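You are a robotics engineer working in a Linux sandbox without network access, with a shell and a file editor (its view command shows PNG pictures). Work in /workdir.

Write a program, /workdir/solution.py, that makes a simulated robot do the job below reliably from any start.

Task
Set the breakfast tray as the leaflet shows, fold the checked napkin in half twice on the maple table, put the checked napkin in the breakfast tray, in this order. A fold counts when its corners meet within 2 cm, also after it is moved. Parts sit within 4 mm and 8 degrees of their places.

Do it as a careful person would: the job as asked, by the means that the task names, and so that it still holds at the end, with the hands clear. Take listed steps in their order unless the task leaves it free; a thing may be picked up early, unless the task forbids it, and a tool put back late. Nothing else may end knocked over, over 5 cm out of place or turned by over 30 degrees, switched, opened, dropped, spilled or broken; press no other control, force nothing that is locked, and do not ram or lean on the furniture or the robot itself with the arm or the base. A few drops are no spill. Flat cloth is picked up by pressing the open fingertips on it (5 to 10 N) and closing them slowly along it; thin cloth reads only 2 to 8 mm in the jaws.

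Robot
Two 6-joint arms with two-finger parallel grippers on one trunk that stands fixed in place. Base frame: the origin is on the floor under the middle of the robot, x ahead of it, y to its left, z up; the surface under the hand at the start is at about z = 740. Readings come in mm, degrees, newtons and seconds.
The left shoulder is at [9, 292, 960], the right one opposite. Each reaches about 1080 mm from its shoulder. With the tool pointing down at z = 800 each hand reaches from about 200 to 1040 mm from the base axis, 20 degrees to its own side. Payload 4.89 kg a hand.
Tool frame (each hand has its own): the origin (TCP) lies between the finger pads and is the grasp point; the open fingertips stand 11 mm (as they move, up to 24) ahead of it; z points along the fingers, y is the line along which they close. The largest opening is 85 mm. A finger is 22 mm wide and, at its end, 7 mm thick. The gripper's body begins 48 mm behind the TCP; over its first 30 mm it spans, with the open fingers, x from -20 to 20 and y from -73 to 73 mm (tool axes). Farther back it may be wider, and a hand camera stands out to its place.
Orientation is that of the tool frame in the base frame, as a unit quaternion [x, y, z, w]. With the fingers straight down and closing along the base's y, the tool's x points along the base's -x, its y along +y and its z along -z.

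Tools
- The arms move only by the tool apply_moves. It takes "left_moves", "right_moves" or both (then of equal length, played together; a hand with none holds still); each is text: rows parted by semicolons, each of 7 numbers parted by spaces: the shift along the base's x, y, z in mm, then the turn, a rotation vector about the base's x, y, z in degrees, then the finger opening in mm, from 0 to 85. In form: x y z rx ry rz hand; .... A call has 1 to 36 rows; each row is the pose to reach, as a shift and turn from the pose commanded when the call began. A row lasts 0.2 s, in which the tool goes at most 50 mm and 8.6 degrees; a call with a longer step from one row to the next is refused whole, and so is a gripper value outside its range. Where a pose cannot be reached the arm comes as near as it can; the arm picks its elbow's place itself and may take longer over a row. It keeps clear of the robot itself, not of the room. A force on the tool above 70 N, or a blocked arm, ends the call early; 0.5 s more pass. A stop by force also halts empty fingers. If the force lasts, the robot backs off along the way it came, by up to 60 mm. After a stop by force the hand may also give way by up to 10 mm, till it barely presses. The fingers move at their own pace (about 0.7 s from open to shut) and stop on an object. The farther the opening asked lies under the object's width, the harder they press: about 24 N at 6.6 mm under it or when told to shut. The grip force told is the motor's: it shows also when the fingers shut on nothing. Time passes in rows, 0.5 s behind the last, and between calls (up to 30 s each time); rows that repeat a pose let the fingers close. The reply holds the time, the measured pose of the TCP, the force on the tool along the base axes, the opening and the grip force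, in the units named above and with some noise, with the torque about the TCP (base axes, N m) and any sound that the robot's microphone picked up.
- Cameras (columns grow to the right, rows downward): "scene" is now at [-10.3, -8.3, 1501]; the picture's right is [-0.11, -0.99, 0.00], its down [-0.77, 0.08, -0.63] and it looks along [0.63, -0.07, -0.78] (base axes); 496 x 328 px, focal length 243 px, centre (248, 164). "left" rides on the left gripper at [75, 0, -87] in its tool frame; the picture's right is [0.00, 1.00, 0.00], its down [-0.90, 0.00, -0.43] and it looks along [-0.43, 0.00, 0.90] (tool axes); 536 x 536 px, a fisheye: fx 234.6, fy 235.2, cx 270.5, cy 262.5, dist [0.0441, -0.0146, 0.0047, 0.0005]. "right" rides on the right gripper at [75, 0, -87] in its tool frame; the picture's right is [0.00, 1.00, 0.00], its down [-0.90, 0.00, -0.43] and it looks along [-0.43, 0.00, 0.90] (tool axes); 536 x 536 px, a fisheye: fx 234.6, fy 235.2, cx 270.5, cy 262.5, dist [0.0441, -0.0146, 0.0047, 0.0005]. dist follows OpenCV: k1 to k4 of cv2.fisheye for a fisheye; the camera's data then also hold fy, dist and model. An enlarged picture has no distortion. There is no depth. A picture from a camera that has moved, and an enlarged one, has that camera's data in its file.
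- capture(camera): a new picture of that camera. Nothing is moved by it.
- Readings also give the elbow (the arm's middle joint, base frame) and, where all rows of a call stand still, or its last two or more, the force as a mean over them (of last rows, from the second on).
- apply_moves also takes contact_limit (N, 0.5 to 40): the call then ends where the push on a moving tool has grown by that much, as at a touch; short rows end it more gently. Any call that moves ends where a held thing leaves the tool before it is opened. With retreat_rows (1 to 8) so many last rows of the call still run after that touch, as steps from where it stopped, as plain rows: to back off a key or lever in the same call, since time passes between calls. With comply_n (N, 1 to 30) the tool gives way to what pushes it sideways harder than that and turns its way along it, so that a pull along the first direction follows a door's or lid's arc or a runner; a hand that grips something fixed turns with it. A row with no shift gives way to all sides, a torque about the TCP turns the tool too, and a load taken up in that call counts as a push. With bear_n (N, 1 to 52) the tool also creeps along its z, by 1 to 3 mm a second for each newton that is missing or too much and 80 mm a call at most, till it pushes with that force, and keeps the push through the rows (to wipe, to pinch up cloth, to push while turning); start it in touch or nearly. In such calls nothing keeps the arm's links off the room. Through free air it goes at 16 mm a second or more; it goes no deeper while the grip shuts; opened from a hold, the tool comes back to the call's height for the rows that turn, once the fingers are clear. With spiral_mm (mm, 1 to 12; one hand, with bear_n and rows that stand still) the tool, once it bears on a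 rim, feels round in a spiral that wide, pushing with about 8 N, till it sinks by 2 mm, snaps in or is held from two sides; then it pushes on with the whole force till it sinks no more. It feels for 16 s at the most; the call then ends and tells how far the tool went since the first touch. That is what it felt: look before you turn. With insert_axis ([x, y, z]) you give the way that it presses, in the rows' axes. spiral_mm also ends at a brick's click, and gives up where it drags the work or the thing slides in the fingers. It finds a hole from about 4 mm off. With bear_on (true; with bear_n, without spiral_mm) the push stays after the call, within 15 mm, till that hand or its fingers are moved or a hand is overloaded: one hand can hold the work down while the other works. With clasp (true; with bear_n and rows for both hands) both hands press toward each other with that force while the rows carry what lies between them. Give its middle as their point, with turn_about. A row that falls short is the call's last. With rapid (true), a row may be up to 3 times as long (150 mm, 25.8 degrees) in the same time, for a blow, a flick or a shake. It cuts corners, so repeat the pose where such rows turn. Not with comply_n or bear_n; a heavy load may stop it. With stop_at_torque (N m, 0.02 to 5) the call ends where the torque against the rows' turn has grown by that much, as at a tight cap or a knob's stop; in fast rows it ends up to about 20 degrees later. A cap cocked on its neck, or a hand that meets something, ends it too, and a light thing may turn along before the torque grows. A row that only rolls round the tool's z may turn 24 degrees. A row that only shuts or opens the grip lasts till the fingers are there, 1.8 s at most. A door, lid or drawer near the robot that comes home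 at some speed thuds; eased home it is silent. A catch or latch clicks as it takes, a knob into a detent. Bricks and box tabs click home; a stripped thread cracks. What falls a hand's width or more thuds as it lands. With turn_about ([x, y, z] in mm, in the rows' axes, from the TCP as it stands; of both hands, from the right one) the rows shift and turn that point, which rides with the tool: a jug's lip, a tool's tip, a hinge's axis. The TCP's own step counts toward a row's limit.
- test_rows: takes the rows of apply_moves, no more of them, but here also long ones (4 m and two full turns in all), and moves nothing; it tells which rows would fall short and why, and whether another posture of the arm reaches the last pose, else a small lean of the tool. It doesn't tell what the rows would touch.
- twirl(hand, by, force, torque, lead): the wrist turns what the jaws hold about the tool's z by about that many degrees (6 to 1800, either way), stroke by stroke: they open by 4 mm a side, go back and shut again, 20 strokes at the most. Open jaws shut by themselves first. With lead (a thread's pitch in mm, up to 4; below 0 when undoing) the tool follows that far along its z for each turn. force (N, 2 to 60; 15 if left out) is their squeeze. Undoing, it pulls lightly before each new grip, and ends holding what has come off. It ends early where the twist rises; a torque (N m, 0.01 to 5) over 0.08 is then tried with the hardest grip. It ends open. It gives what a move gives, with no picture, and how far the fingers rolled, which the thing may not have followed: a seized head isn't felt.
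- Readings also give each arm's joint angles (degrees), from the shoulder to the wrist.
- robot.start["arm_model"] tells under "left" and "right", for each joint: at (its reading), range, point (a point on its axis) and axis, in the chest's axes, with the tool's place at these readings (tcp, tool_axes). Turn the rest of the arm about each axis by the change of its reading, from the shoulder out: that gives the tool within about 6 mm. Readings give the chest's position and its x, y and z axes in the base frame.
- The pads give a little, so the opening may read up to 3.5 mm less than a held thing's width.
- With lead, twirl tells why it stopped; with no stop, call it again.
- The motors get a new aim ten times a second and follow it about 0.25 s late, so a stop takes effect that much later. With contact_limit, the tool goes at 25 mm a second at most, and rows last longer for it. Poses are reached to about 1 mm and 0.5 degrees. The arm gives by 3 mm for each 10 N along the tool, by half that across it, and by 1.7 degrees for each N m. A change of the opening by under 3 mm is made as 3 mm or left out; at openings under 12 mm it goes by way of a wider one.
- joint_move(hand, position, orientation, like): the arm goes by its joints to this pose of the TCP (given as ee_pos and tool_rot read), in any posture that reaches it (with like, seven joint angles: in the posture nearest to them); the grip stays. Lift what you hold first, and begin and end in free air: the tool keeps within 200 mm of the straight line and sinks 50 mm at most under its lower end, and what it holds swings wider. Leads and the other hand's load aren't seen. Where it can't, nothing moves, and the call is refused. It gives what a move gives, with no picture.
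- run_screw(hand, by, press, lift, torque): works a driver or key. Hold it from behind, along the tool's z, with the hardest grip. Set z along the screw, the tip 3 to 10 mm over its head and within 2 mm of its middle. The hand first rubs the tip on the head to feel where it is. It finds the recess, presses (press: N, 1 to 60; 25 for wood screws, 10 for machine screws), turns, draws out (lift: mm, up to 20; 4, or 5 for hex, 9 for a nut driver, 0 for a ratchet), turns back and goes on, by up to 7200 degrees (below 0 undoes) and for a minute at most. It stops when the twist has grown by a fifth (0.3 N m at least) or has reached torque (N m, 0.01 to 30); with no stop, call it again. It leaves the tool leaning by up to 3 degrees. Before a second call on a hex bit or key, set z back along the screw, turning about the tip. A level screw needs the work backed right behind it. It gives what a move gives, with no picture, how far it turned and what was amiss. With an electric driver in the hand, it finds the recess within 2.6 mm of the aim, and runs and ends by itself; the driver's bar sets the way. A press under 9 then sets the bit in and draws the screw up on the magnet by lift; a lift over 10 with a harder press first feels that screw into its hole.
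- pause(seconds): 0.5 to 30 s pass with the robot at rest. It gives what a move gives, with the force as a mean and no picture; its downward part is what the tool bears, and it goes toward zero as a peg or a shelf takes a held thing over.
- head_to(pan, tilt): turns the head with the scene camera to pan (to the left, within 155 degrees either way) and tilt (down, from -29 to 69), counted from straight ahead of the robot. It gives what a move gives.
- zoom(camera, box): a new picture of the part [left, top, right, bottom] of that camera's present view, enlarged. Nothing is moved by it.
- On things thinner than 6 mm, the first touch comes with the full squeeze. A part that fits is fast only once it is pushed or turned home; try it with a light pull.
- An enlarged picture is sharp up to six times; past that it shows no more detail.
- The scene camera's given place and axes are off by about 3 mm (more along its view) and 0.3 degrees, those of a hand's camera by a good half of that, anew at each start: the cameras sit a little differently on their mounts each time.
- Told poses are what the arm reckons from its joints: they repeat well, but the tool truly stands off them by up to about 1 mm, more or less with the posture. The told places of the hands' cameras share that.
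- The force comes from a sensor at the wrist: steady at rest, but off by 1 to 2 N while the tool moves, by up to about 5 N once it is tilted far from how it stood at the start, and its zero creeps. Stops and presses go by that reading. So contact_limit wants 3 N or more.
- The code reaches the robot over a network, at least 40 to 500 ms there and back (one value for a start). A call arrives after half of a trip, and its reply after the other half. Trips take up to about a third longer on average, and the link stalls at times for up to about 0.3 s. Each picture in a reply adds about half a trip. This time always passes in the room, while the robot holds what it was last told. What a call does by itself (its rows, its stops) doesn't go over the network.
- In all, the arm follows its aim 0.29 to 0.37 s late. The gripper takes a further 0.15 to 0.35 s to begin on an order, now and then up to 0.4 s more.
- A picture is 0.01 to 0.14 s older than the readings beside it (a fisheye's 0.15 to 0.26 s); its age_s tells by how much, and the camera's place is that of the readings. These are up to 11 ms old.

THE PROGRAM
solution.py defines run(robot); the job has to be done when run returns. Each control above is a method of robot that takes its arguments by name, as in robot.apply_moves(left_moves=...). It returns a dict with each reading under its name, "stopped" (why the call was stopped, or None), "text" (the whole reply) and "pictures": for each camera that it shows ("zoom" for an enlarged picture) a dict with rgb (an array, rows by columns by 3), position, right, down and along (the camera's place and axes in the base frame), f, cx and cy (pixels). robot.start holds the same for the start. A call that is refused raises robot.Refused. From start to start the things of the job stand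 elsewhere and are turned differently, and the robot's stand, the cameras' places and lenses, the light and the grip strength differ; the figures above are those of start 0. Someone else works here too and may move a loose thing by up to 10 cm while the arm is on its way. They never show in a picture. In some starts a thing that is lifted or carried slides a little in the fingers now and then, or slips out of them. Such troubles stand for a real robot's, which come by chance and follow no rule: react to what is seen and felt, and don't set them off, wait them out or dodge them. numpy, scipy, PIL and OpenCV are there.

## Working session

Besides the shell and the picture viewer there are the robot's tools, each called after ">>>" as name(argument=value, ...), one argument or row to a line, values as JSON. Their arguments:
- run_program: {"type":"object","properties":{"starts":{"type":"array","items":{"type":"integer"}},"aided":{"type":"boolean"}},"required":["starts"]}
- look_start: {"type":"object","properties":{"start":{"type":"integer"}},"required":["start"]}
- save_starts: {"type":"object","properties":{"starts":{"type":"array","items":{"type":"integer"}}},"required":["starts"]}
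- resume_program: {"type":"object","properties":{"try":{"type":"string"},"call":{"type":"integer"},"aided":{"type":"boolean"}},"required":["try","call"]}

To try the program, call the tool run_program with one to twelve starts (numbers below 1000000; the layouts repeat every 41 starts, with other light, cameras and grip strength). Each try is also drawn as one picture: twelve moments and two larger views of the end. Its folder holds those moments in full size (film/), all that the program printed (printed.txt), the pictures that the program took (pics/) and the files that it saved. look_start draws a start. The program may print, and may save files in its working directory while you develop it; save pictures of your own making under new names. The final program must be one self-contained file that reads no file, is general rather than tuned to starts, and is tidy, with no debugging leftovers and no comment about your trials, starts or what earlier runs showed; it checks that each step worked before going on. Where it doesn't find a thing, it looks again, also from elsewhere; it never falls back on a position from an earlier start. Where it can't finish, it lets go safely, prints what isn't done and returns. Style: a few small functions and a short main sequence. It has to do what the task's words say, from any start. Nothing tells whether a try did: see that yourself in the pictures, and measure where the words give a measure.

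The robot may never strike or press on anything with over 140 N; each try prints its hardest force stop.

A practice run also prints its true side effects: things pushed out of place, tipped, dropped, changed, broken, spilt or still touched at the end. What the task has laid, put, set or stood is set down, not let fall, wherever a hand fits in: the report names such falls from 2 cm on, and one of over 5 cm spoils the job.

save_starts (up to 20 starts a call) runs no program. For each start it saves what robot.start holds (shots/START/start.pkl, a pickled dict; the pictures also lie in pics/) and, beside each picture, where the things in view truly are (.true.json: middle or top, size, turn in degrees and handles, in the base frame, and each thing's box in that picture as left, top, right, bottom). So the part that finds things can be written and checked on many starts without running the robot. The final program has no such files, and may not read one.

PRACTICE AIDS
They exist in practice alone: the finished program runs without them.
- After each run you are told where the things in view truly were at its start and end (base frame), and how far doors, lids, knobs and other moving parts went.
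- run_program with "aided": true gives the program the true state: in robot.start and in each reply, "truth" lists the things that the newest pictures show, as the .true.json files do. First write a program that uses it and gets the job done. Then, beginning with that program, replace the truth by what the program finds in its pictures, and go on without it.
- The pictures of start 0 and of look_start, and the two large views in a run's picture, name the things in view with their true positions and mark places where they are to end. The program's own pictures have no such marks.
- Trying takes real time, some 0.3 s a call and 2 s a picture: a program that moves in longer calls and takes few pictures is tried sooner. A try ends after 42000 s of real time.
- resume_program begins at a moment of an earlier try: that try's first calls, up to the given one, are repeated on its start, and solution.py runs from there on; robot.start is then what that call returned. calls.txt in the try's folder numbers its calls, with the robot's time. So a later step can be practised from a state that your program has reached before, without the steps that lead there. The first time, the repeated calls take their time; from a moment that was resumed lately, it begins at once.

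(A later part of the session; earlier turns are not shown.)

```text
truly, at the start (base frame, mm): breakfast tray middle [754.0, -591.0, 751.0], turned 154.0 degrees; egg cup middle [776.0, 46.0, 766.0], turned -89.0 degrees; boiled egg middle [886.0, 49.0, 772.0], turned -89.0 degrees; egg cup middle [777.0, -34.0, 766.0], turned -89.0 degrees; boiled egg middle [887.0, -31.0, 772.0], turned -89.0 degrees; small salt shaker middle [692.0, -36.0, 772.0], turned -89.0 degrees; small pepper shaker middle [691.0, 44.0, 772.0], turned -89.0 degrees; checked napkin middle [824.0, -295.0, 760.0], its own corners [[894.0, -246.0, 743.0], [868.0, -348.0, 741.0], [878.0, -366.0, 741.0], [705.0, -284.0, 741.0]], 25% lying open; maple table top [772.0, -190.0, 740.0], turned -90.0 degrees; breakfast tray top [771.0, -555.0, 745.0], turned 154.0 degrees; grey side tray middle [796.0, 46.0, 749.0], turned -89.0 degrees; teal t-shirt middle [755.0, 350.0, 777.0], its own corners (two of the hem, then the upper outer ends) [[673.0, 340.0, 746.0], [743.0, 354.0, 745.0], [802.0, 252.0, 745.0], [697.0, 424.0, 745.0]], the middle of its top edge [844.0, 324.0, 746.0], 20% lying open; small white wash tub middle [757.0, 335.0, 782.0], turned -90.0 degrees
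truly, at the end (base frame, mm): breakfast tray middle [754.0, -591.0, 751.0], turned 154.0 degrees; egg cup middle [722.0, -709.0, 767.0], turned -146.0 degrees; boiled egg middle [720.0, -708.0, 795.0], turned -137.0 degrees; egg cup middle [782.0, -738.0, 767.0], turned -141.0 degrees; boiled egg middle [781.0, -736.0, 797.0], turned -136.0 degrees; small salt shaker middle [667.0, -683.0, 773.0], turned -144.0 degrees; small pepper shaker middle [616.0, -658.0, 773.0], turned -149.0 degrees; checked napkin middle [824.0, -295.0, 760.0], its own corners [[894.0, -246.0, 743.0], [868.0, -348.0, 741.0], [878.0, -366.0, 741.0], [705.0, -284.0, 741.0]], 25% lying open; maple table top [772.0, -190.0, 740.0], turned -90.0 degrees; breakfast tray top [771.0, -555.0, 745.0], turned 154.0 degrees
truly, parts that move: trash can lid turns from 0 (shut) to 94 (open) degrees: -0 at the start, -0 to -0 on the way, -0 at the end
t held t=171.5
   MOVED ('boiled egg', 1) [720.0, -708.0, 795.0] -> [781.0, -736.0, 797.0] tilt 13 at held t=171.5 held [-1.  0. -1.] 0 29.6 | hole [3.5 0.3] 0.74 high 0.6 True [-1.  1.  2.]
   MOVED ('egg cup', 1) [782.0, -738.0, 767.0] -> [722.0, -709.0, 767.0] tilt 0 at seated t=176.4
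   MOVED ('boiled egg', 1) [781.0, -736.0, 797.0] -> [720.0, -708.0, 795.0] tilt 28 at seated t=176.4
   MOVED ('egg cup', 1) [722.0, -709.0, 767.0] -> [782.0, -738.0, 767.0] tilt 0 at seated t=176.4
   MOVED ('boiled egg', 1) [720.0, -708.0, 795.0] -> [781.0, -736.0, 797.0] tilt 13 at seated t=176.4 seated 774.0 0
   MOVED ('egg cup', 1) [782.0, -738.0, 767.0] -> [722.0, -709.0, 767.0] tilt 0 at result t=179.5
   MOVED ('boiled egg', 1) [781.0, -736.0, 797.0] -> [720.0, -708.0, 795.0] tilt 28 at result t=179.5
   MOVED ('egg cup', 1) [722.0, -709.0, 767.0] -> [782.0, -738.0, 767.0] tilt 0 at result t=179.5
   MOVED ('boiled egg', 1) [720.0, -708.0, 795.0] -> [781.0, -736.0, 797.0] tilt 13 at result t=179.5 | result [-5.00e-01 -3.00e-01  7.73e+02] 0
   MOVED ('egg cup', 1) [782.0, -738.0, 767.0] -> [722.0, -709.0, 767.0] tilt 0 at done t=183.7
   MOVED ('boiled egg', 1) [781.0, -736.0, 797.0] -> [720.0, -708.0, 795.0] tilt 28 at done t=183.7
   MOVED ('egg cup', 1) [722.0, -709.0, 767.0] -> [782.0, -738.0, 767.0] tilt 0 at done t=183.7
   MOVED ('boiled egg', 1) [720.0, -708.0, 795.0] -> [781.0, -736.0, 797.0] tilt 13 at done t=183.7
   MOVED ('egg cup', 1) [782.0, -738.0, 767.0] -> [722.0, -709.0, 767.0] tilt 0 at done_scene t=186.8
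   MOVED ('boiled egg', 1) [781.0, -736.0, 797.0] -> [720.0, -708.0, 795.0] tilt 28 at done_scene t=186.8
   MOVED ('egg cup', 1) [722.0, -709.0, 767.0] -> [782.0, -738.0, 767.0] tilt 0 at done_scene t=186.8
   MOVED ('boiled egg', 1) [720.0, -708.0, 795.0] -> [781.0, -736.0, 797.0] tilt 13 at done_scene t=186.8
t 186.8 real 808
90 right hand would fall short: row 1, 2, 3 (row 1: joint 6 at its end (1 is at the shoulder); short by 15.0 mm and 7.0 degrees; another posture of the arm reaches the last pose) 
-90 left hand would fall short: row 2 (row 2: the arm would meet the other arm; short by 11.0 mm and 0.0 degrees; another posture of the arm reaches the last pose)
right hand would fall short: row 2 (row 2: the arm would meet the other arm; short by 11.0 mm and 0.0 degrees; another posture of the arm reaches the last pose) 
1 v 0 2.9 0.0 6.6 | 1 v 1 5.1 0.0 7.9 | 1 v 2 4.8 0.0 6.5 | 1 v 3 3.0 0.0 6.4 | 1 v 4 2.9 0.0 6.8 | 1 v 5 1.9 0.0 1.6 |

start 17: the program ran to its end; ended at 225 s after 163 calls; force stops 0; side effects: none; picture: runs/009_start17/film.png
truly, at the start (base frame, mm): breakfast tray middle [723.0, -439.0, 751.0], turned 28.0 degrees; egg cup middle [722.0, 137.0, 766.0], turned -86.0 degrees; boiled egg middle [832.0, 146.0, 772.0], turned -86.0 degrees; egg cup middle [727.0, 57.0, 766.0], turned -86.0 degrees; boiled egg middle [837.0, 66.0, 772.0], turned -86.0 degrees; small salt shaker middle [643.0, 52.0, 772.0], turned -86.0 degrees; small pepper shaker middle [637.0, 132.0, 772.0], turned -86.0 degrees; checked napkin middle [799.0, -161.0, 762.0], its own corners [[863.0, -111.0, 742.0], [819.0, -224.0, 741.0], [838.0, -225.0, 741.0], [715.0, -90.0, 741.0]], 21% lying open; maple table top [722.0, -90.0, 740.0],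 turned -90.0 degrees; breakfast tray top [741.0, -474.0, 745.0], turned 28.0 degrees; grey side tray middle [742.0, 138.0, 749.0], turned -86.0 degrees
truly, at the end (base frame, mm): breakfast tray middle [723.0, -439.0, 751.0], turned 28.0 degrees; egg cup middle [727.0, 136.0, 766.0], turned -107.0 degrees; boiled egg middle [391.0, -512.0, 760.0], turned 53.0 degrees; egg cup middle [646.0, -343.0, 767.0], turned -119.0 degrees; boiled egg middle [648.0, -341.0, 795.0], turned -114.0 degrees; small salt shaker middle [635.0, 62.0, 772.0], turned -82.0 degrees; small pepper shaker middle [750.0, -289.0, 773.0], turned -118.0 degrees; checked napkin middle [799.0, -161.0, 762.0], its own corners [[863.0, -111.0, 742.0], [819.0, -224.0, 741.0], [838.0, -225.0, 741.0], [715.0, -90.0, 741.0]], 21% lying open; maple table top [722.0, -90.0, 740.0], turned -90.0 degrees; breakfast tray top [741.0, -474.0, 745.0], turned 28.0 degrees; teal t-shirt middle [706.0, 449.0, 777.0], its own corners (two of the hem, then the upper outer ends) [[623.0, 440.0, 746.0], [693.0, 454.0, 745.0], [752.0, 352.0, 745.0], [647.0, 524.0, 745.0]], the middle of its top edge [794.0, 424.0, 746.0], 20% lying open; small white wash tub middle [707.0, 435.0, 782.0], turned -90.0 degrees
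0, 795.0] tilt 31 at stock t=129.9
   MOVED ('boiled egg', 1) [648.0, -341.0, 795.0] -> [391.0, -512.0, 760.0] tilt 100 at part t=134.5
   MOVED ('boiled egg', 1) [391.0, -512.0, 760.0] -> [648.0, -341.0, 795.0] tilt 31 at part t=134.5
pepper t=134 tilt 0 see [ 0.5 -0.7] 0.23 w 29.5 26.6
   MOVED ('boiled egg', 1) [648.0, -341.0, 795.0] -> [391.0, -512.0, 760.0] tilt 100 at gripped t=143.0
   MOVED ('boiled egg', 1) [391.0, -512.0, 760.0] -> [648.0, -341.0, 795.0] tilt 31 at gripped t=143.0
   MOVED ('boiled egg', 1) [648.0, -341.0, 795.0] -> [391.0, -512.0, 760.0] tilt 100 at hole t=147.5
   MOVED ('boiled egg', 1) [391.0, -512.0, 760.0] -> [648.0, -341.0, 795.0] tilt 31 at hole t=147.5
   MOVED ('boiled egg', 1) [648.0, -341.0, 795.0] -> [391.0, -512.0, 760.0] tilt 100 at held t=147.5
   MOVED ('boiled egg', 1) [391.0, -512.0, 760.0] -> [648.0, -341.0, 795.0] tilt 31 at held t=147.5 held [-1. -1. -0.] 0 29.5 | hole [-1.5 -2.9] 0.69 high 1.2 True [0. 0. 1.]
   MOVED ('boiled egg', 1) [648.0, -341.0, 795.0] -> [391.0, -512.0, 760.0] tilt 100 at seated t=152.8
   MOVED ('boiled egg', 1) [391.0, -512.0, 760.0] -> [648.0, -341.0, 795.0] tilt 31 at seated t=152.8 seated 774.0 0
   MOVED ('boiled egg', 1) [648.0, -341.0, 795.0] -> [391.0, -512.0, 760.0] tilt 100 at result t=156.0
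   MOVED ('boiled egg', 1) [391.0, -512.0, 760.0] -> [648.0, -341.0, 795.0] tilt 31 at result t=156.0 | result [-2.00e-01 -5.00e-01  7.73e+02] 0
   MOVED ('boiled egg', 1) [648.0, -341.0, 795.0] -> [391.0, -512.0, 760.0] tilt 100 at done t=161.0
   MOVED ('boiled egg', 1) [391.0, -512.0, 760.0] -> [648.0, -341.0, 795.0] tilt 31 at done t=161.0
   MOVED ('boiled egg', 1) [648.0, -341.0, 795.0] -> [391.0, -512.0, 760.0] tilt 100 at done_scene t=164.4
   MOVED ('boiled egg', 1) [391.0, -512.0, 760.0] -> [648.0, -341.0, 795.0] tilt 31 at done_scene t=164.4
t 164.4 real 667
90 right hand would fall short: row 1, 2, 3 (row 1: joint 6 at its end (1 is at the shoulder); short by 26.0 mm and 10.0 degrees; another posture of the arm reaches the last pose) 
-90 left hand would fall short: row 2 (row 2: the arm would meet the other arm; short by 20.0 mm and 0.0 degrees; another posture of the arm reaches the last pose)
right hand would fall short: row 2 (row 2: the arm would meet the other arm; short by 20.0 mm and 0.0 degrees; another posture of the arm reaches the last pose) 
1 v 0 3.1 0.0 6.6 | 1 v 1 9.6 0.0 6.3 | 1 v 2 10.5 0.0 6.1 | 1 v 3 3.0 0.0 5.9 | 1 v 4 3.0 0.0 6.3 | 1 v 5 1.6 0.0 6.1 |

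start 28: the program ran to its end; ended at 315 s after 178 calls; force stops 0; side effects: none; picture: runs/009_start28/film.png
truly, at the start (base frame, mm): breakfast tray middle [773.0, -475.0, 751.0], turned 33.0 degrees; egg cup middle [764.0, 138.0, 766.0], turned -88.0 degrees; boiled egg middle [874.0, 143.0, 772.0], turned -88.0 degrees; egg cup middle [767.0, 58.0, 766.0], turned -88.0 degrees; boiled egg middle [877.0, 63.0, 772.0], turned -88.0 degrees; small salt shaker middle [682.0, 55.0, 772.0], turned -88.0 degrees; small pepper shaker middle [679.0, 135.0, 772.0], turned -88.0 degrees; checked napkin middle [755.0, -155.0, 760.0], its own corners [[816.0, -104.0, 747.0], [766.0, -208.0, 740.0], [792.0, -231.0, 741.0], [685.0, -140.0, 741.0]], 22% lying open; maple table top [772.0, -90.0, 740.0], turned -90.0 degrees; breakfast tray top [794.0, -508.0, 745.0], turned 33.0 degrees; grey side tray middle [784.0, 139.0, 749.0], turned -88.0 degrees
truly, at the end (base frame, mm): breakfast tray middle [773.0, -474.0, 751.0], turned 33.0 degrees; egg cup middle [633.0, -422.0, 767.0], turned -126.0 degrees; boiled egg middle [634.0, -420.0, 797.0], turned -116.0 degrees; egg cup middle [687.0, -386.0, 767.0], turned -118.0 degrees; boiled egg middle [685.0, -385.0, 797.0], turned -106.0 degrees; small salt shaker middle [739.0, -352.0, 773.0], turned -119.0 degrees; small pepper shaker middle [786.0, -321.0, 773.0], turned -119.0 degrees; checked napkin middle [755.0, -155.0, 760.0], its own corners [[816.0, -104.0, 747.0], [766.0, -208.0, 740.0], [792.0, -231.0, 741.0], [685.0, -140.0, 741.0]], 22% lying open; maple table top [772.0, -90.0, 740.0], turned -90.0 degrees; breakfast tray top [795.0, -507.0, 745.0], turned 33.0 degrees
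ight hand): it sank and bears again, or is held from two sides; the commanded pose is now the measured one [-3.4 -1.7  1.3]
   MOVED ('egg cup', 1) [687.0, -387.0, 767.0] -> [633.0, -422.0, 767.0] tilt 0 at seated t=231.0
   MOVED ('boiled egg', 1) [684.0, -386.0, 797.0] -> [634.0, -420.0, 797.0] tilt 5 at seated t=231.0
   MOVED ('egg cup', 1) [633.0, -422.0, 767.0] -> [687.0, -386.0, 767.0] tilt 0 at seated t=231.0
   MOVED ('boiled egg', 1) [634.0, -420.0, 797.0] -> [685.0, -385.0, 797.0] tilt 10 at seated t=231.0 seated 773.0 0
   MOVED ('egg cup', 1) [687.0, -386.0, 767.0] -> [633.0, -422.0, 767.0] tilt 0 at result t=235.4
   MOVED ('boiled egg', 1) [685.0, -385.0, 797.0] -> [634.0, -420.0, 797.0] tilt 5 at result t=235.4
   MOVED ('egg cup', 1) [633.0, -422.0, 767.0] -> [687.0, -386.0, 767.0] tilt 0 at result t=235.4
   MOVED ('boiled egg', 1) [634.0, -420.0, 797.0] -> [685.0, -385.0, 797.0] tilt 10 at result t=235.4 | result [ -2.2  -1.3 773. ] 0
   MOVED ('egg cup', 1) [687.0, -386.0, 767.0] -> [633.0, -422.0, 767.0] tilt 0 at done t=241.7
   MOVED ('boiled egg', 1) [685.0, -385.0, 797.0] -> [634.0, -420.0, 797.0] tilt 5 at done t=241.7
   MOVED ('egg cup', 1) [633.0, -422.0, 767.0] -> [687.0, -386.0, 767.0] tilt 0 at done t=241.7
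   MOVED ('boiled egg', 1) [634.0, -420.0, 797.0] -> [685.0, -385.0, 797.0] tilt 10 at done t=241.7
   MOVED ('egg cup', 1) [687.0, -386.0, 767.0] -> [633.0, -422.0, 767.0] tilt 0 at done_scene t=245.9
   MOVED ('boiled egg', 1) [685.0, -385.0, 797.0] -> [634.0, -420.0, 797.0] tilt 5 at done_scene t=245.9
   MOVED ('egg cup', 1) [633.0, -422.0, 767.0] -> [687.0, -386.0, 767.0] tilt 0 at done_scene t=245.9
   MOVED ('boiled egg', 1) [634.0, -420.0, 797.0] -> [685.0, -385.0, 797.0] tilt 10 at done_scene t=245.9
t 245.9 real 991
90 right hand would fall short: row 1 (row 1: the arm would meet the other arm; short by 6.0 mm and 2.0 degrees; another posture of the arm reaches the last pose) ['right hand would fall short']
-90 left hand would fall short: row 2, 3 (row 2: the arm would meet the other arm; short by 36.0 mm and 0.0 degrees; another posture of the arm reaches the last pose)
right hand would fall short: row 2, 3 (row 2: the arm would meet the other arm; short by 28.0 mm and 0.0 degrees; another posture of the arm reaches the last pose) ['left hand would fall short', 'right hand would fall short']
1 v 0 3.3 0.0 6.4 | 1 v 1 5.5 0.0 6.2 | 1 v 2 14.4 0.0 6.9 | 1 v 3 3.3 0.0 5.6 | 1 v 4 3.3 0.0 6.4 | 1 v 5 1.9 0.0 6.9 |

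start 38: the program ran to its end; ended at 241 s after 170 calls; force stops 0; side effects: none; picture: runs/009_start38/film.png
truly, at the start (base frame, mm): breakfast tray middle [856.0, -512.0, 751.0], turned 100.0 degrees; egg cup middle [721.0, 186.0, 766.0], turned -91.0 degrees; boiled egg middle [831.0, 185.0, 772.0], turned -91.0 degrees; egg cup middle [719.0, 106.0, 766.0], turned -91.0 degrees; boiled egg middle [829.0, 105.0, 772.0], turned -91.0 degrees; small salt shaker middle [634.0, 108.0, 772.0], turned -91.0 degrees; small pepper shaker middle [636.0, 188.0, 772.0], turned -91.0 degrees; checked napkin middle [753.0, -199.0, 761.0], its own corners [[824.0, -154.0, 749.0], [799.0, -261.0, 742.0], [805.0, -260.0, 743.0], [683.0, -197.0, 741.0]], 21% lying open; maple table top [722.0, -40.0, 740.0], turned -90.0 degrees; breakfast tray top [894.0, -505.0, 745.0], turned 100.0 degrees; grey side tray middle [741.0, 186.0, 749.0], turned -91.0 degrees
truly, at the end (base frame, mm): breakfast tray middle [856.0, -512.0, 751.0], turned 100.0 degrees; egg cup middle [741.0, -554.0, 767.0], turned -170.0 degrees; boiled egg middle [744.0, -555.0, 797.0], turned -164.0 degrees; egg cup middle [752.0, -620.0, 767.0], turned -166.0 degrees; boiled egg middle [750.0, -619.0, 797.0], turned -162.0 degrees; small salt shaker middle [699.0, 109.0, 772.0], turned -92.0 degrees; small pepper shaker middle [720.0, -439.0, 773.0], turned -173.0 degrees; checked napkin middle [753.0, -199.0, 761.0], its own corners [[824.0, -154.0, 749.0], [799.0, -261.0, 742.0], [805.0, -260.0, 743.0], [683.0, -197.0, 741.0]], 21% lying open; maple table top [722.0, -40.0, 740.0], turned -90.0 degrees; breakfast tray top [894.0, -505.0, 745.0], turned 100.0 degrees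; teal t-shirt middle [706.0, 499.0, 777.0], its own corners (two of the hem, then the upper outer ends) [[623.0, 490.0, 746.0], [693.0, 504.0, 745.0], [752.0, 402.0, 745.0], [647.0, 574.0, 745.0]], the middle of its top edge [794.0, 474.0, 746.0], 20% lying open; small white wash tub middle [707.0, 485.0, 782.0], turned -90.0 degrees
truly, parts that move: trash can lid turns from 0 (shut) to 94 (open) degrees: -0 at the start, -0 to -0 on the way, -0 at the end
 at held t=173.4
   MOVED ('boiled egg', 1) [744.0, -555.0, 797.0] -> [750.0, -619.0, 797.0] tilt 7 at held t=173.4 held [-0.  1. -0.] 0 29.9 | hole [ 1.5 -3.1] 0.64 high 0.8 True [-0. -0.  1.]
   MOVED ('egg cup', 1) [752.0, -620.0, 767.0] -> [741.0, -554.0, 767.0] tilt 0 at seated t=178.9
   MOVED ('boiled egg', 1) [750.0, -619.0, 797.0] -> [744.0, -555.0, 797.0] tilt 16 at seated t=178.9
   MOVED ('egg cup', 1) [741.0, -554.0, 767.0] -> [752.0, -620.0, 767.0] tilt 0 at seated t=178.9
   MOVED ('boiled egg', 1) [744.0, -555.0, 797.0] -> [750.0, -619.0, 797.0] tilt 7 at seated t=178.9 seated 773.0 0
   MOVED ('egg cup', 1) [752.0, -620.0, 767.0] -> [741.0, -554.0, 767.0] tilt 0 at result t=182.4
   MOVED ('boiled egg', 1) [750.0, -619.0, 797.0] -> [744.0, -555.0, 797.0] tilt 16 at result t=182.4
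   MOVED ('egg cup', 1) [741.0, -554.0, 767.0] -> [752.0, -620.0, 767.0] tilt 0 at result t=182.4
   MOVED ('boiled egg', 1) [744.0, -555.0, 797.0] -> [750.0, -619.0, 797.0] tilt 7 at result t=182.4 | result [-4.00e-01  1.40e+00  7.73e+02] 0
   MOVED ('egg cup', 1) [752.0, -620.0, 767.0] -> [741.0, -554.0, 767.0] tilt 0 at done t=187.0
   MOVED ('boiled egg', 1) [750.0, -619.0, 797.0] -> [744.0, -555.0, 797.0] tilt 16 at done t=187.0
   MOVED ('egg cup', 1) [741.0, -554.0, 767.0] -> [752.0, -620.0, 767.0] tilt 0 at done t=187.0
   MOVED ('boiled egg', 1) [744.0, -555.0, 797.0] -> [750.0, -619.0, 797.0] tilt 7 at done t=187.0
   MOVED ('egg cup', 1) [752.0, -620.0, 767.0] -> [741.0, -554.0, 767.0] tilt 0 at done_scene t=190.4
   MOVED ('boiled egg', 1) [750.0, -619.0, 797.0] -> [744.0, -555.0, 797.0] tilt 16 at done_scene t=190.4
   MOVED ('egg cup', 1) [741.0, -554.0, 767.0] -> [752.0, -620.0, 767.0] tilt 0 at done_scene t=190.4
   MOVED ('boiled egg', 1) [744.0, -555.0, 797.0] -> [750.0, -619.0, 797.0] tilt 7 at done_scene t=190.4
t 190.4 real 812
90 right hand would fall short: row 1, 2, 3 (row 1: joint 6 at its end (1 is at the shoulder); short by 39.0 mm and 14.0 degrees; another posture of the arm reaches the last pose) 
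-90 left hand would fall short: row 2 (row 2: the arm would meet the other arm; short by 29.0 mm and 0.0 degrees; another posture of the arm reaches the last pose)
right hand would fall short: row 2 (row 2: the arm would meet the other arm; short by 29.0 mm and 0.0 degrees; another posture of the arm reaches the last pose) 
1 v 0 3.1 0.0 5.8 | 1 v 1 3.6 0.0 6.0 | 1 v 2 5.0 0.0 5.9 | 1 v 3 3.6 0.0 5.3 | 1 v 4 3.8 0.0 7.0 | 1 v 5 1.6 0.0 6.1 |

start 12: the program ran to its end; ended at 235 s after 177 calls; force stops 1, the hardest at 73 N; side effects: none; picture: runs/009_start12/film.png
truly, at the start (base frame, mm): breakfast tray middle [727.0, -546.0, 751.0], turned -22.0 degrees; egg cup middle [709.0, 98.0, 766.0], turned -91.0 degrees; boiled egg middle [819.0, 97.0, 772.0], turned -91.0 degrees; egg cup middle [708.0, 18.0, 766.0], turned -91.0 degrees; boiled egg middle [818.0, 17.0, 772.0], turned -91.0 degrees; small salt shaker middle [623.0, 19.0, 772.0], turned -91.0 degrees; small pepper shaker middle [624.0, 99.0, 772.0], turned -91.0 degrees; checked napkin middle [739.0, -268.0, 764.0], its own corners [[790.0, -209.0, 753.0], [768.0, -333.0, 741.0], [781.0, -354.0, 752.0], [650.0, -244.0, 741.0]], 22% lying open; maple table top [722.0, -140.0, 740.0], turned -90.0 degrees; breakfast tray top [712.0, -583.0, 745.0], turned -22.0 degrees; grey side tray middle [729.0, 97.0, 749.0], turned -91.0 degrees
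truly, at the end (base frame, mm): breakfast tray middle [727.0, -546.0, 751.0], turned -22.0 degrees; egg cup middle [690.0, -400.0, 767.0], turned -133.0 degrees; boiled egg middle [691.0, -399.0, 797.0], turned -118.0 degrees; egg cup middle [751.0, -425.0, 767.0], turned -126.0 degrees; boiled egg middle [753.0, -423.0, 797.0], turned -121.0 degrees; small salt shaker middle [807.0, -448.0, 773.0], turned -131.0 degrees; small pepper shaker middle [860.0, -469.0, 773.0], turned -137.0 degrees; checked napkin middle [739.0, -268.0, 764.0], its own corners [[790.0, -209.0, 753.0], [768.0, -333.0, 741.0], [781.0, -354.0, 752.0], [650.0, -244.0, 741.0]], 22% lying open; maple table top [722.0, -140.0, 740.0], turned -90.0 degrees; breakfast tray top [712.0, -582.0, 745.0], turned -22.0 degrees; teal t-shirt middle [705.0, 400.0, 777.0], its own corners (two of the hem, then the upper outer ends) [[623.0, 390.0, 746.0], [693.0, 404.0, 745.0], [752.0, 302.0, 745.0], [647.0, 474.0, 745.0]], the middle of its top edge [794.0, 374.0, 746.0], 20% lying open; small white wash tub middle [707.0, 385.0, 782.0], turned -90.0 degrees
e [-3.7  0.3] 0.76 high 0.8 True [-0. -0.  1.]
   MOVED ('egg cup', 1) [751.0, -425.0, 767.0] -> [690.0, -400.0, 767.0] tilt 0 at seated t=172.7
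   MOVED ('boiled egg', 1) [753.0, -423.0, 797.0] -> [691.0, -399.0, 797.0] tilt 4 at seated t=172.7
   MOVED ('egg cup', 1) [690.0, -400.0, 767.0] -> [751.0, -425.0, 767.0] tilt 0 at seated t=172.7
   MOVED ('boiled egg', 1) [691.0, -399.0, 797.0] -> [753.0, -423.0, 797.0] tilt 7 at seated t=172.7 seated 773.0 0
   MOVED ('egg cup', 1) [751.0, -425.0, 767.0] -> [690.0, -400.0, 767.0] tilt 0 at result t=175.9
   MOVED ('boiled egg', 1) [753.0, -423.0, 797.0] -> [691.0, -399.0, 797.0] tilt 4 at result t=175.9
   MOVED ('egg cup', 1) [690.0, -400.0, 767.0] -> [751.0, -425.0, 767.0] tilt 0 at result t=175.9
   MOVED ('boiled egg', 1) [691.0, -399.0, 797.0] -> [753.0, -423.0, 797.0] tilt 7 at result t=175.9 | result [8.00e-01 1.00e-01 7.73e+02] 0
   MOVED ('egg cup', 1) [751.0, -425.0, 767.0] -> [690.0, -400.0, 767.0] tilt 0 at done t=180.8
   MOVED ('boiled egg', 1) [753.0, -423.0, 797.0] -> [691.0, -399.0, 797.0] tilt 4 at done t=180.8
   MOVED ('egg cup', 1) [690.0, -400.0, 767.0] -> [751.0, -425.0, 767.0] tilt 0 at done t=180.8
   MOVED ('boiled egg', 1) [691.0, -399.0, 797.0] -> [753.0, -423.0, 797.0] tilt 7 at done t=180.8
   MOVED ('egg cup', 1) [751.0, -425.0, 767.0] -> [690.0, -400.0, 767.0] tilt 0 at done_scene t=183.9
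   MOVED ('boiled egg', 1) [753.0, -423.0, 797.0] -> [691.0, -399.0, 797.0] tilt 4 at done_scene t=183.9
   MOVED ('egg cup', 1) [690.0, -400.0, 767.0] -> [751.0, -425.0, 767.0] tilt 0 at done_scene t=183.9
   MOVED ('boiled egg', 1) [691.0, -399.0, 797.0] -> [753.0, -423.0, 797.0] tilt 7 at done_scene t=183.9
t 183.9 real 754
90 left hand would fall short: row 2 (row 2: the arm would meet the other arm; short by 30.0 mm and 0.0 degrees; another posture of the arm reaches the last pose)
right hand would fall short: row 1, 2 (row 1: joint 6 at its end (1 is at the shoulder); short by 4.0 mm and 2.0 degrees; another posture of the arm reaches the last pose 
-90 left hand would fall short: row 2 (row 2: the arm would meet the other arm; short by 11.0 mm and 0.0 degrees; another posture of the arm reaches the last pose)
right hand would fall short: row 2 (row 2: the arm would meet the other arm; short by 11.0 mm and 0.0 degrees; another posture of the arm reaches the last pose) 
1 v 0 2.9 0.0 4.4 | 1 v 1 5.4 0.0 7.3 | 1 v 2 5.8 0.0 6.6 | 1 v 3 2.9 0.0 4.8 | 1 v 4 3.1 0.0 8.1 | 1 v 5 1.6 0.0 0.8 |

start 19: the program ran to its end; ended at 224 s after 177 calls; force stops 1, the hardest at 70 N; side effects: none; picture: runs/009_start19/film.png
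truly, at the start (base frame, mm): breakfast tray middle [694.0, -445.0, 751.0], turned -141.0 degrees; egg cup middle [719.0, 133.0, 766.0], turned -82.0 degrees; boiled egg middle [828.0, 149.0, 772.0], turned -82.0 degrees; egg cup middle [730.0, 54.0, 766.0], turned -82.0 degrees; boiled egg middle [839.0, 70.0, 772.0], turned -82.0 degrees; small salt shaker middle [646.0, 42.0, 772.0], turned -82.0 degrees; small pepper shaker middle [635.0, 122.0, 772.0], turned -82.0 degrees; checked napkin middle [778.0, -220.0, 763.0], its own corners [[839.0, -184.0, 753.0], [812.0, -291.0, 741.0], [823.0, -309.0, 741.0], [677.0, -196.0, 741.0]], 23% lying open; maple table top [722.0, -90.0, 740.0], turned -90.0 degrees; breakfast tray top [670.0, -415.0, 745.0], turned -141.0 degrees; grey side tray middle [739.0, 136.0, 749.0], turned -82.0 degrees; small white wash tub middle [707.0, 435.0, 782.0], turned -90.0 degrees; teal t-shirt middle [705.0, 450.0, 777.0], its own corners (two of the hem, then the upper outer ends) [[623.0, 440.0, 746.0], [693.0, 454.0, 745.0], [752.0, 352.0, 745.0], [647.0, 524.0, 745.0]], the middle of its top edge [794.0, 424.0, 746.0], 20% lying open
truly, at the end (base frame, mm): breakfast tray middle [694.0, -445.0, 751.0], turned -141.0 degrees; egg cup middle [789.0, -525.0, 767.0], turned -130.0 degrees; boiled egg middle [787.0, -524.0, 797.0], turned -121.0 degrees; egg cup middle [840.0, -484.0, 767.0], turned -118.0 degrees; boiled egg middle [839.0, -482.0, 797.0], turned -113.0 degrees; small salt shaker middle [740.0, -564.0, 773.0], turned -129.0 degrees; small pepper shaker middle [697.0, -599.0, 773.0], turned -131.0 degrees; checked napkin middle [778.0, -220.0, 763.0], its own corners [[839.0, -184.0, 753.0], [812.0, -291.0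, 741.0], [823.0, -309.0, 741.0], [677.0, -196.0, 741.0]], 23% lying open; maple table top [722.0, -90.0, 740.0], turned -90.0 degrees; breakfast tray top [670.0, -415.0, 745.0], turned -141.0 degrees; teal t-shirt middle [705.0, 450.0, 777.0], its own corners (two of the hem, then the upper outer ends) [[623.0, 440.0, 746.0], [693.0, 454.0, 745.0], [752.0, 352.0, 745.0], [647.0, 524.0, 745.0]], the middle of its top edge [794.0, 424.0, 746.0], 20% lying open; small white wash tub middle [707.0, 435.0, 782.0], turned -90.0 degrees
truly, parts that move: trash can lid turns from 0 (shut) to 94 (open) degrees: -0 at the start, -0 to -0 on the way, -0 at the end
 0 at held t=161.2
   MOVED ('boiled egg', 1) [787.0, -524.0, 797.0] -> [839.0, -482.0, 797.0] tilt 8 at held t=161.2 held [-0.  0. -1.] 0 29.5 | hole [2.4 2.3] 0.77 high 1.3 True [ 0. -0.  2.]
   MOVED ('egg cup', 1) [840.0, -484.0, 767.0] -> [789.0, -525.0, 767.0] tilt 0 at seated t=166.3
   MOVED ('boiled egg', 1) [839.0, -482.0, 797.0] -> [787.0, -524.0, 797.0] tilt 13 at seated t=166.3
   MOVED ('egg cup', 1) [789.0, -525.0, 767.0] -> [840.0, -484.0, 767.0] tilt 0 at seated t=166.3
   MOVED ('boiled egg', 1) [787.0, -524.0, 797.0] -> [839.0, -482.0, 797.0] tilt 8 at seated t=166.3 seated 774.0 0
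   MOVED ('egg cup', 1) [840.0, -484.0, 767.0] -> [789.0, -525.0, 767.0] tilt 0 at result t=169.3
   MOVED ('boiled egg', 1) [839.0, -482.0, 797.0] -> [787.0, -524.0, 797.0] tilt 13 at result t=169.3
   MOVED ('egg cup', 1) [789.0, -525.0, 767.0] -> [840.0, -484.0, 767.0] tilt 0 at result t=169.3
   MOVED ('boiled egg', 1) [787.0, -524.0, 797.0] -> [839.0, -482.0, 797.0] tilt 8 at result t=169.3 | result [-6.00e-01 -2.00e-01  7.73e+02] 0
   MOVED ('egg cup', 1) [840.0, -484.0, 767.0] -> [789.0, -525.0, 767.0] tilt 0 at done t=173.8
   MOVED ('boiled egg', 1) [839.0, -482.0, 797.0] -> [787.0, -524.0, 797.0] tilt 13 at done t=173.8
   MOVED ('egg cup', 1) [789.0, -525.0, 767.0] -> [840.0, -484.0, 767.0] tilt 0 at done t=173.8
   MOVED ('boiled egg', 1) [787.0, -524.0, 797.0] -> [839.0, -482.0, 797.0] tilt 8 at done t=173.8
   MOVED ('egg cup', 1) [840.0, -484.0, 767.0] -> [789.0, -525.0, 767.0] tilt 0 at done_scene t=176.7
   MOVED ('boiled egg', 1) [839.0, -482.0, 797.0] -> [787.0, -524.0, 797.0] tilt 13 at done_scene t=176.7
   MOVED ('egg cup', 1) [789.0, -525.0, 767.0] -> [840.0, -484.0, 767.0] tilt 0 at done_scene t=176.7
   MOVED ('boiled egg', 1) [787.0, -524.0, 797.0] -> [839.0, -482.0, 797.0] tilt 8 at done_scene t=176.7
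t 176.7 real 751
90 right hand would fall short: row 1, 2, 3 (row 1: joint 6 at its end (1 is at the shoulder); short by 27.0 mm and 10.0 degrees; another posture of the arm reaches the last pose) 
-90 left hand would fall short: row 2 (row 2: the arm would meet the other arm; short by 20.0 mm and 0.0 degrees; another posture of the arm reaches the last pose)
right hand would fall short: row 2 (row 2: the arm would meet the other arm; short by 20.0 mm and 0.0 degrees; another posture of the arm reaches the last pose) 
1 v 0 3.0 0.0 6.7 | 1 v 1 5.3 0.0 7.1 | 1 v 2 4.3 0.0 7.3 | 1 v 3 2.9 0.0 6.4 | 1 v 4 2.9 0.0 6.5 | 1 v 5 1.4 0.0 4.1 |

start 23: the program ran to its end; ended at 237 s after 170 calls; force stops 0; side effects: none; picture: runs/009_start23/film.png
truly, at the start (base frame, mm): breakfast tray middle [794.0, -478.0, 751.0], turned 90.0 degrees; egg cup middle [770.0, 73.0, 766.0], turned -87.0 degrees; boiled egg middle [880.0, 80.0, 772.0], turned -87.0 degrees; egg cup middle [774.0, -7.0, 766.0], turned -87.0 degrees; boiled egg middle [884.0, 0.0, 772.0], turned -87.0 degrees; small salt shaker middle [689.0, -11.0, 772.0], turned -87.0 degrees; small pepper shaker middle [685.0, 69.0, 772.0], turned -87.0 degrees; checked napkin middle [768.0, -175.0, 763.0], its own corners [[834.0, -137.0, 772.0], [792.0, -246.0, 742.0], [809.0, -256.0, 741.0], [688.0, -139.0, 741.0]], 21% lying open; maple table top [772.0, -140.0, 740.0], turned -90.0 degrees; breakfast tray top [833.0, -478.0, 745.0], turned 90.0 degrees; teal t-shirt middle [756.0, 399.0, 777.0], its own corners (two of the hem, then the upper outer ends) [[673.0, 390.0, 746.0], [743.0, 404.0, 745.0], [802.0, 302.0, 745.0], [697.0, 474.0, 745.0]], the middle of its top edge [844.0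, 373.0, 746.0], 20% lying open; small white wash tub middle [757.0, 385.0, 782.0], turned -90.0 degrees
truly, at the end (base frame, mm): breakfast tray middle [794.0, -478.0, 751.0], turned 90.0 degrees; egg cup middle [672.0, -500.0, 767.0], turned -168.0 degrees; boiled egg middle [884.0, -529.0, 765.0], turned 27.0 degrees; egg cup middle [832.0, -27.0, 766.0], turned -87.0 degrees; boiled egg middle [674.0, -498.0, 795.0], turned -145.0 degrees; small salt shaker middle [673.0, -440.0, 773.0], turned -165.0 degrees; small pepper shaker middle [673.0, -385.0, 773.0], turned -81.0 degrees; checked napkin middle [768.0, -175.0, 763.0], its own corners [[834.0, -137.0, 772.0], [792.0, -246.0, 742.0], [809.0, -256.0, 741.0], [688.0, -139.0, 741.0]], 21% lying open; maple table top [772.0, -140.0, 740.0], turned -90.0 degrees; breakfast tray top [833.0, -478.0, 745.0], turned 90.0 degrees; grey side tray middle [790.0, 75.0, 749.0], turned -87.0 degrees
 [884.0, -529.0, 765.0] -> [674.0, -498.0, 795.0] tilt 36 at part t=157.2
pepper t=157 tilt 0 see [0.3 0.3] 0.23 w 29.7 24.1
   MOVED ('boiled egg', 1) [674.0, -498.0, 795.0] -> [884.0, -529.0, 765.0] tilt 100 at gripped t=165.9
   MOVED ('boiled egg', 1) [884.0, -529.0, 765.0] -> [674.0, -498.0, 795.0] tilt 36 at gripped t=165.9
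   MOVED ('boiled egg', 1) [674.0, -498.0, 795.0] -> [884.0, -529.0, 765.0] tilt 100 at hole t=170.7
   MOVED ('boiled egg', 1) [884.0, -529.0, 765.0] -> [674.0, -498.0, 795.0] tilt 36 at hole t=170.7
   MOVED ('boiled egg', 1) [674.0, -498.0, 795.0] -> [884.0, -529.0, 765.0] tilt 100 at held t=170.7
   MOVED ('boiled egg', 1) [884.0, -529.0, 765.0] -> [674.0, -498.0, 795.0] tilt 36 at held t=170.7 held [ 0. -0. -1.] 0 29.7 | hole [ 0.7 -3.9] 0.74 high 1.8 True [-1.  0.  1.]
   MOVED ('boiled egg', 1) [674.0, -498.0, 795.0] -> [884.0, -529.0, 765.0] tilt 100 at seated t=176.4
   MOVED ('boiled egg', 1) [884.0, -529.0, 765.0] -> [674.0, -498.0, 795.0] tilt 36 at seated t=176.4 seated 774.0 1
   MOVED ('boiled egg', 1) [674.0, -498.0, 795.0] -> [884.0, -529.0, 765.0] tilt 100 at result t=179.9
   MOVED ('boiled egg', 1) [884.0, -529.0, 765.0] -> [674.0, -498.0, 795.0] tilt 36 at result t=179.9 | result [ 3.00e-01 -4.00e-01  7.73e+02] 0
   MOVED ('boiled egg', 1) [674.0, -498.0, 795.0] -> [884.0, -529.0, 765.0] tilt 100 at done t=184.5
   MOVED ('boiled egg', 1) [884.0, -529.0, 765.0] -> [674.0, -498.0, 795.0] tilt 36 at done t=184.5
   MOVED ('boiled egg', 1) [674.0, -498.0, 795.0] -> [884.0, -529.0, 765.0] tilt 100 at done_scene t=188.3
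   MOVED ('boiled egg', 1) [884.0, -529.0, 765.0] -> [674.0, -498.0, 795.0] tilt 36 at done_scene t=188.3
t 188.3 real 805
90 left hand would fall short: row 2, 3 (row 2: the arm would meet the other arm; short by 38.0 mm and 0.0 degrees; another posture of the arm reaches the last pose)
right hand would fall short: row 1, 2, 3 (row 1: joint 6 at its end (1 is at the shoulder); short by 6.0 mm and 3.0 degrees; another posture of the arm reaches the las 
-90 left hand would fall short: row 2, 3 (row 2: the arm would meet the other arm; short by 28.0 mm and 0.0 degrees; another posture of the arm reaches the last pose)
right hand would fall short: row 2, 3 (row 2: the arm would meet the other arm; short by 19.0 mm and 0.0 degrees; another posture of the arm reaches the last pose) 
2 v 0 3.1 0.0 6.6 | 2 v 1 2.6 31.6 0.8 | 2 v 2 2.4 30.8 7.7 | 2 v 3 3.0 0.0 7.0 | 2 v 4 3.7 0.0 7.0 | 2 v 5 2.2 0.0 7.1 |
```

```bash
cd /workdir
python - <<'E'
import re,glob
for s in (1,3,25,17,28,38,23,7):
    t=open(f'/workdir/runs/009_start{s}/printed.txt').read()
    t=re.sub(r'\n   MOVED .*? t=\d+\.\d','',t); t=t[:t.index('\nt ')]
    t=re.sub(r'SPIRAL stopped in row \d \(right hand\): (.{20}).*? measured one',r'SPIRAL \1',t)
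    t=re.sub(r'-?\d\.\d+e[+-]\d+',lambda m:str(round(float(m.group()),1)),t); t=re.sub(' +',' ',t); t=re.sub(r'True \[.*?\]','T',t)
    print('==',s,'\n'.join(l[:230] for l in t.split('\n')))
E
```

```text
== 1 egg ahead 19 offset hole [-0.6 -1.5] offset salt [ 0.1 -1.5]
egg cu t=25 tilt 0 see [-0.3 -0.3] 0.85 w 48.1 22.8 held [0. 0. 0.] 0 47.1 | hole [-1.1 -0.3] 0.66 high 0.2 T seated 767.0 0 | result [ 0.3 -0.3 767.0] 0
egg cu t=52 tilt 11 see [ 0.5 -0.7] 0.79 w 47.1 18.9 held [-2. 0. 6.] 3 46.7 | hole [-0.7 -0.1] 0.61 high -5.2 T seated 768.0 1 | result [-1.1 0.7 767.0] 0
egg t=78 tilt 19 see [-1.2 -1.2] 0.32 w 41.6 37.3 held [ 2. -1. -1.] 3 41.6 | hole [ 1.5 -0.8] 1.19 high 5.7 T seated 800.0 3 | result [ -2.5 1.8 797. ] 11
egg t=104 tilt 29 see [ 0.2 -0.2] 0.31 w 41.6 36.9 held [ 0. 0. -1.] 4 41.6 | hole [ 1.4 -0.7] 1.05 high 7.2 T seated 801.0 4 | result [0.6 2.7 797.0] 11
salt s t=131 tilt 0 see [-0.2 0.3] 0.19 w 29.9 22.8 held [ 1. -0. -0.] 1 29.9 | hole [-2. 1.2] 0.64 high 1.1 T seated 774.0 0 | result [ 0.3 -0.0 773.0] 0
pepper t=158 tilt 0 see [0.3 0.2] 0.20 w 29.9 22.8 held [-0. 0. 0.] 0 29.9 | hole [-2.7 1.7] 0.65 high 0.9 T seated 774.0 0 | result [ 0.1 -0.3 773.0] 0
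== 3 egg ahead 14 offset salt [-0.8 0.6]
egg cu t=25 tilt 12 see [-0.3 0.7] 0.74 w 48.1 22.4 held [ 0. -0. 0.] 0 48.1 | hole [-0.9 0.4] 0.44 high 0.7 T seated 767.0 0 | result [0.1 0.0 767.0] 0
egg cu t=58 tilt 11 see [0.3 0.2] 0.76 w 47.7 19.1 held [ 0. -1. 0.] 0 47.7 | hole [-1.2 0.3] 0.48 high 0.4 T seated 767.0 0 | result [-0.0 0.2 767.0] 0
egg t=91 tilt 16 see [-1.2 -0.7] 0.31 w 41.4 32.5 held [ 1. 1. -2.] 3 41.4 | hole [1.2 0.9] 1.19 high 9.7 T seated 803.0 3 | result [ -3.2 -1.9 797. ] 11
egg t=123 tilt 26 see [-0.3 -0.2] 0.29 w 41.4 32.4 held [ 0. 0. -2.] 4 41.1 | hole [1.1 1.2] 1.02 high 11.1 T seated 805.0 4 | result [-3.1 -0.2 797.0] 9
salt s t=155 tilt 12 see [0.3 0.2] 0.21 w 30.0 25.6 held [ 1. -0. -1.] 0 30.0 | hole [-1.5 3.7] 0.63 high 1.7 T seated 774.0 0 | result [ 0.6 -1.0 773.0] 0
pepper t=188 tilt 13 see [ 0.7 -0.2] 0.21 w 30.0 25.8 held [ 0. 0. -1.] 0 29.6 | hole [-1.5 4.5] 0.64 high 12.5 T SPIRAL it sank and bears ag [-0.7 1.8 1.4] seated 773.0 0 | result [0.1 1.6 773.0] 0
== 25 egg ahead 19 offset hole [-1.1 -1. ] offset salt [-0.7 -1.1]
egg cu t=22 tilt 0 see [-0.7 -0.2] 0.88 w 48.5 23.7 held [-1. -0. -1.] 0 48.5 | hole [-1.1 1.1] 0.76 high 1.9 T seated 767.0 0 | result [-0.4 -0.8 767.0] 0
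egg cu t=46 tilt 0 see [-1.3 -0.2] 0.90 w 42.5 0.0 held [ 19. 64. -119.] 0 42.5 LOST[('egg cup', [699.0, 162.0, 766.0], 0), ('egg cup', [710.0, -540.0, 767.0], 0)]

egg t=60 tilt 2 see [-0.8 0.8] 0.32 w 41.5 40.3 held [-0. 0. -2.] 3 41.2 | hole [0.7 1.1] 1.46 high 3.5 T seated 797.0 3 | result [0.3 0.9 797.0] 7
egg t=85 tilt 11 see [-0.3 0.2] 0.30 w 41.5 40.1 held [ 0. 1. -1.] 3 41.5 | hole [-24. -76.2] 0.03 high 32.9 T seated 832.0 4 | result [ 7. 29. 785.] 85
salt s t=109 tilt 0 see [-0.7 0.3] 0.24 w 29.5 24.2 held [-0. -1. -1.] 1 29.5 | hole [-0.7 2.9] 0.71 high 1.2 T seated 774.0 0 | result [-0.2 -0.7 773.0] 0
pepper t=135 tilt 0 see [-0.2 0.7] 0.22 w 30.0 27.5 held [-1. 0. -3.] 0 29.5 | hole [-0.1 3.9] 0.74 high 3.0 T seated 774.0 0 | result [-0.1 -0.1 773.0] 0
== 17 egg ahead 17 offset hole [-1.1 -1.2] offset salt [-0.7 -1.2]
egg cu t=25 tilt 0 see [0.2 0.3] 0.80 w 48.4 26.4 held [-0. -0. 0.] 1 48.4 | hole [ 0.5 -0.9] 0.64 high 1.9 T seated 767.0 0 | result [ 0.3 -0.4 767.0] 0
egg cu t=52 tilt 0 see [ 0.2 -0.2] 0.81 w 48.0 26.3 CARRY stopped in row 7 (right hand): the held thing left the tool; the commanded pose is now the measured one held [ 50. 91. -121.] 0 42.0 LOST[('egg cup', [727.0, 136.0, 766.0],

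egg t=67 tilt 9 see [-0.3 -0.2] 0.33 w 41.2 43.6 held [ 1. -0. -1.] 3 41.2 | hole [ 1. -0.2] 1.31 high 5.4 T seated 799.0 3 | result [ -0. 2.2 797. ] 7
egg t=93 tilt 18 see [-1.2 -0.7] 0.33 w 41.5 43.5 held [ 0. -0. -0.] 4 41.2 | hole [-70.4 -21.1] 0.02 high 40.4 T seated 846.0 21 | result [ 1. 2. 795.] 31
salt s t=120 tilt 0 see [ 0. -0.3] 0.22 w 29.5 26.3 CARRY stopped in row 5 (right hand): the held thing left the tool; the commanded pose is now the measured one held [ -4. 31. -121.] 0 22.3 LOST[('small salt shaker', [635.0, 62.0

pepper t=134 tilt 0 see [ 0.5 -0.7] 0.23 w 29.5 26.6 held [-1. -1. -0.] 0 29.5 | hole [-1.5 -2.9] 0.69 high 1.2 T seated 774.0 0 | result [-0.2 -0.5 773.0] 0
== 28 egg ahead 19 offset hole [-0.7 0.2] offset salt [-0.1 0.2]
egg cu t=35 tilt 0 see [-0.2 -1.7] 0.83 w 48.4 26.4 held [ 1. 0. -1.] 0 48.4 | hole [-1.2 -2.1] 0.74 high 1.8 T seated 767.0 0 | result [ 0.2 -0.1 767.0] 0
egg cu t=68 tilt 5 see [-0.2 -1.7] 0.79 w 48.0 24.5 held [ 2. -0. 0.] 0 48.0 | hole [-1.5 -2.3] 0.64 high 0.7 T seated 767.0 0 | result [ 1. 1. 767.] 0
egg t=102 tilt 16 see [-1.2 -1.7] 0.30 w 41.2 35.4 held [ 2. 0. -1.] 3 40.3 | hole [ 0.7 -0.6] 1.20 high 5.0 T seated 799.0 3 | result [ -3.7 1.6 797. ] 10
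egg t=136 tilt 25 see [-0.2 -1.2] 0.28 w 41.5 39.2 held [-0. 0. -0.] 3 41.2 | hole [ 1.7 -1.6] 1.03 high 6.2 T seated 801.0 3 | result [0.3 2.6 797.0] 5
salt s t=170 tilt 0 see [ 0. -1.7] 0.17 w 29.4 26.3 held [ 0. 0. -0.] 1 29.4 | hole [-2.3 -3.2] 0.68 high 1.5 T seated 774.0 0 | result [ 0.9 0.9 773. ] 0
pepper t=204 tilt 0 see [ 0.2 -1.7] 0.17 w 30.1 25.6 held [ 0. 1. -1.] 0 29.4 | hole [-3.3 -3.5] 0.73 high 12.3 T SPIRAL it sank and bears ag [-3.4 -1.7 1.3] seated 773.0 0 | result [ -2.2 -1.3 773. ] 0
== 38 egg ahead 17 offset hole [-0.1 2.3] offset salt [0.4 2.3]
egg cu t=27 tilt 0 see [ 0.5 -0.8] 0.88 w 47.6 17.9 held [-0. 1. -1.] 0 47.6 | hole [ 0.7 -1.1] 0.59 high 1.0 T seated 767.0 0 | result [0.1 1.2 767.0] 0
egg cu t=56 tilt 5 see [ 0.8 -0.8] 0.84 w 46.7 17.9 held [ 0. 1. -1.] 1 46.7 | hole [ 0.9 -0.7] 0.53 high 1.4 T seated 767.0 0 | result [0.4 1.6 767.0] 0
egg t=84 tilt 12 see [ 0.3 -1.7] 0.31 w 41.5 36.0 held [1. 1. 1.] 3 41.5 | hole [ 0.9 -2.3] 1.29 high 6.8 T seated 802.0 3 | result [ -2.9 3.3 797. ] 7
egg t=113 tilt 23 see [ 0.8 -1.2] 0.30 w 41.5 32.5 held [ 0. 1. -1.] 3 41.5 | hole [ 1. -2.4] 1.17 high 8.7 T seated 803.0 3 | result [ 2. 1.4 797. ] 16
salt s t=142 tilt 0 see [ 0.8 -0.2] 0.19 w 23.2 0.1 held [ -30. 602. -119.] 0 23.2 LOST[('small salt shaker', [699.0, 109.0, 772.0], 0)]

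pepper t=159 tilt 0 see [ 0.8 -0.2] 0.21 w 29.9 22.0 held [-0. 1. -0.] 0 29.9 | hole [ 1.5 -3.1] 0.64 high 0.8 T seated 773.0 0 | result [-0.4 1.4 773.0] 0
== 23 egg ahead 19 offset hole [-1.2 -1.7] offset salt [-0.5 -1.6]
egg cu t=27 tilt 0 see [0.3 0.8] 0.88 w 42.1 0.0 held [ 160. 540. -119.] 0 42.1 LOST[('egg cup', [770.0, 73.0, 766.0], 0), ('egg cup', [832.0, -27.0, 766.0], 0)]

egg cu t=44 tilt 0 see [0.3 0.2] 0.87 w 48.3 24.2 held [-0. -0. -1.] 1 48.3 | hole [ 1.1 -0.7] 0.76 high 1.7 T seated 767.0 0 | result [-0.1 -0.2 767.0] 0
egg t=72 tilt 11 see [-0.8 -0.8] 0.28 w 40.8 24.1 held [ 1. -1. -1.] 2 40.0 | hole [-12.7 -57.8] 0.04 high 4.6 T seated 799.0 2 | result [ 2. 1. 797.] 7
egg t=101 tilt 19 see [0.3 0.8] 0.28 w 41.3 24.8 held [-1. 0. -1.] 3 41.3 | hole [ 3.2 -1.8] 0.60 high 36.0 T seated 848.0 35 | result [ -2.2 4.8 795. ] 36
salt s t=128 tilt 0 see [0.7 0.5] 0.24 w 29.7 23.9 held [-0. -1. -1.] 0 29.7 | hole [ 0.9 -2.1] 0.70 high 1.3 T seated 774.0 0 | result [ 0.1 -0.2 773.0] 0
pepper t=157 tilt 0 see [0.3 0.3] 0.23 w 29.7 24.1 held [ 0. -0. -1.] 0 29.7 | hole [ 0.7 -3.9] 0.74 high 1.8 T seated 774.0 1 | result [ 0.3 -0.4 773.0] 0
== 7 egg ahead 14 offset hole [2. 0.] offset salt [2.9 0.1]
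egg cu t=27 tilt 0 see [-0.7 -0.3] 0.81 w 48.4 21.7 held [ 0. -1. 1.] 0 48.4 | hole [1.2 1.6] 0.66 high 0.9 T seated 767.0 0 | result [-0.1 -0.2 767.0] 0
egg cu t=54 tilt 0 see [-1.2 -0.5] 0.83 w 48.4 21.1 held [-0. -1. -0.] 1 48.4 | hole [1.3 1.5] 0.67 high 1.0 T seated 767.0 0 | result [ 0.3 -1.1 767.0] 0
egg t=81 tilt 8 see [-0.8 0.3] 0.31 w 40.3 21.8 held [ 0. -0. -0.] 4 40.3 | hole [ 1.5 -0.4] 1.29 high 9.0 T seated 803.0 4 | result [ -1.5 2.4 797. ] 13
egg t=107 tilt 16 see [-1.8 -0.2] 0.30 w 41.1 28.8 held [ 1. -1. -0.] 3 41.1 | hole [ 2.4 -0.7] 1.13 high 10.1 T seated 804.0 3 | result [ -4.4 2.7 795. ] 28
salt s t=133 tilt 0 see [-0.5 0.2] 0.24 w 29.6 22.0 held [ 0. 0. -0.] 1 29.6 | hole [2.5 0.7] 0.68 high 1.3 T seated 774.0 0 | result [ 0.2 -0.7 773.0] 0
pepper t=159 tilt 0 see [-0.8 0. ] 0.24 w 29.6 21.0 held [-1. 0. -1.] 0 29.6 | hole [3.5 0.3] 0.74 high 0.6 T seated 774.0 0 | result [-0.5 -0.3 773.0] 0
```

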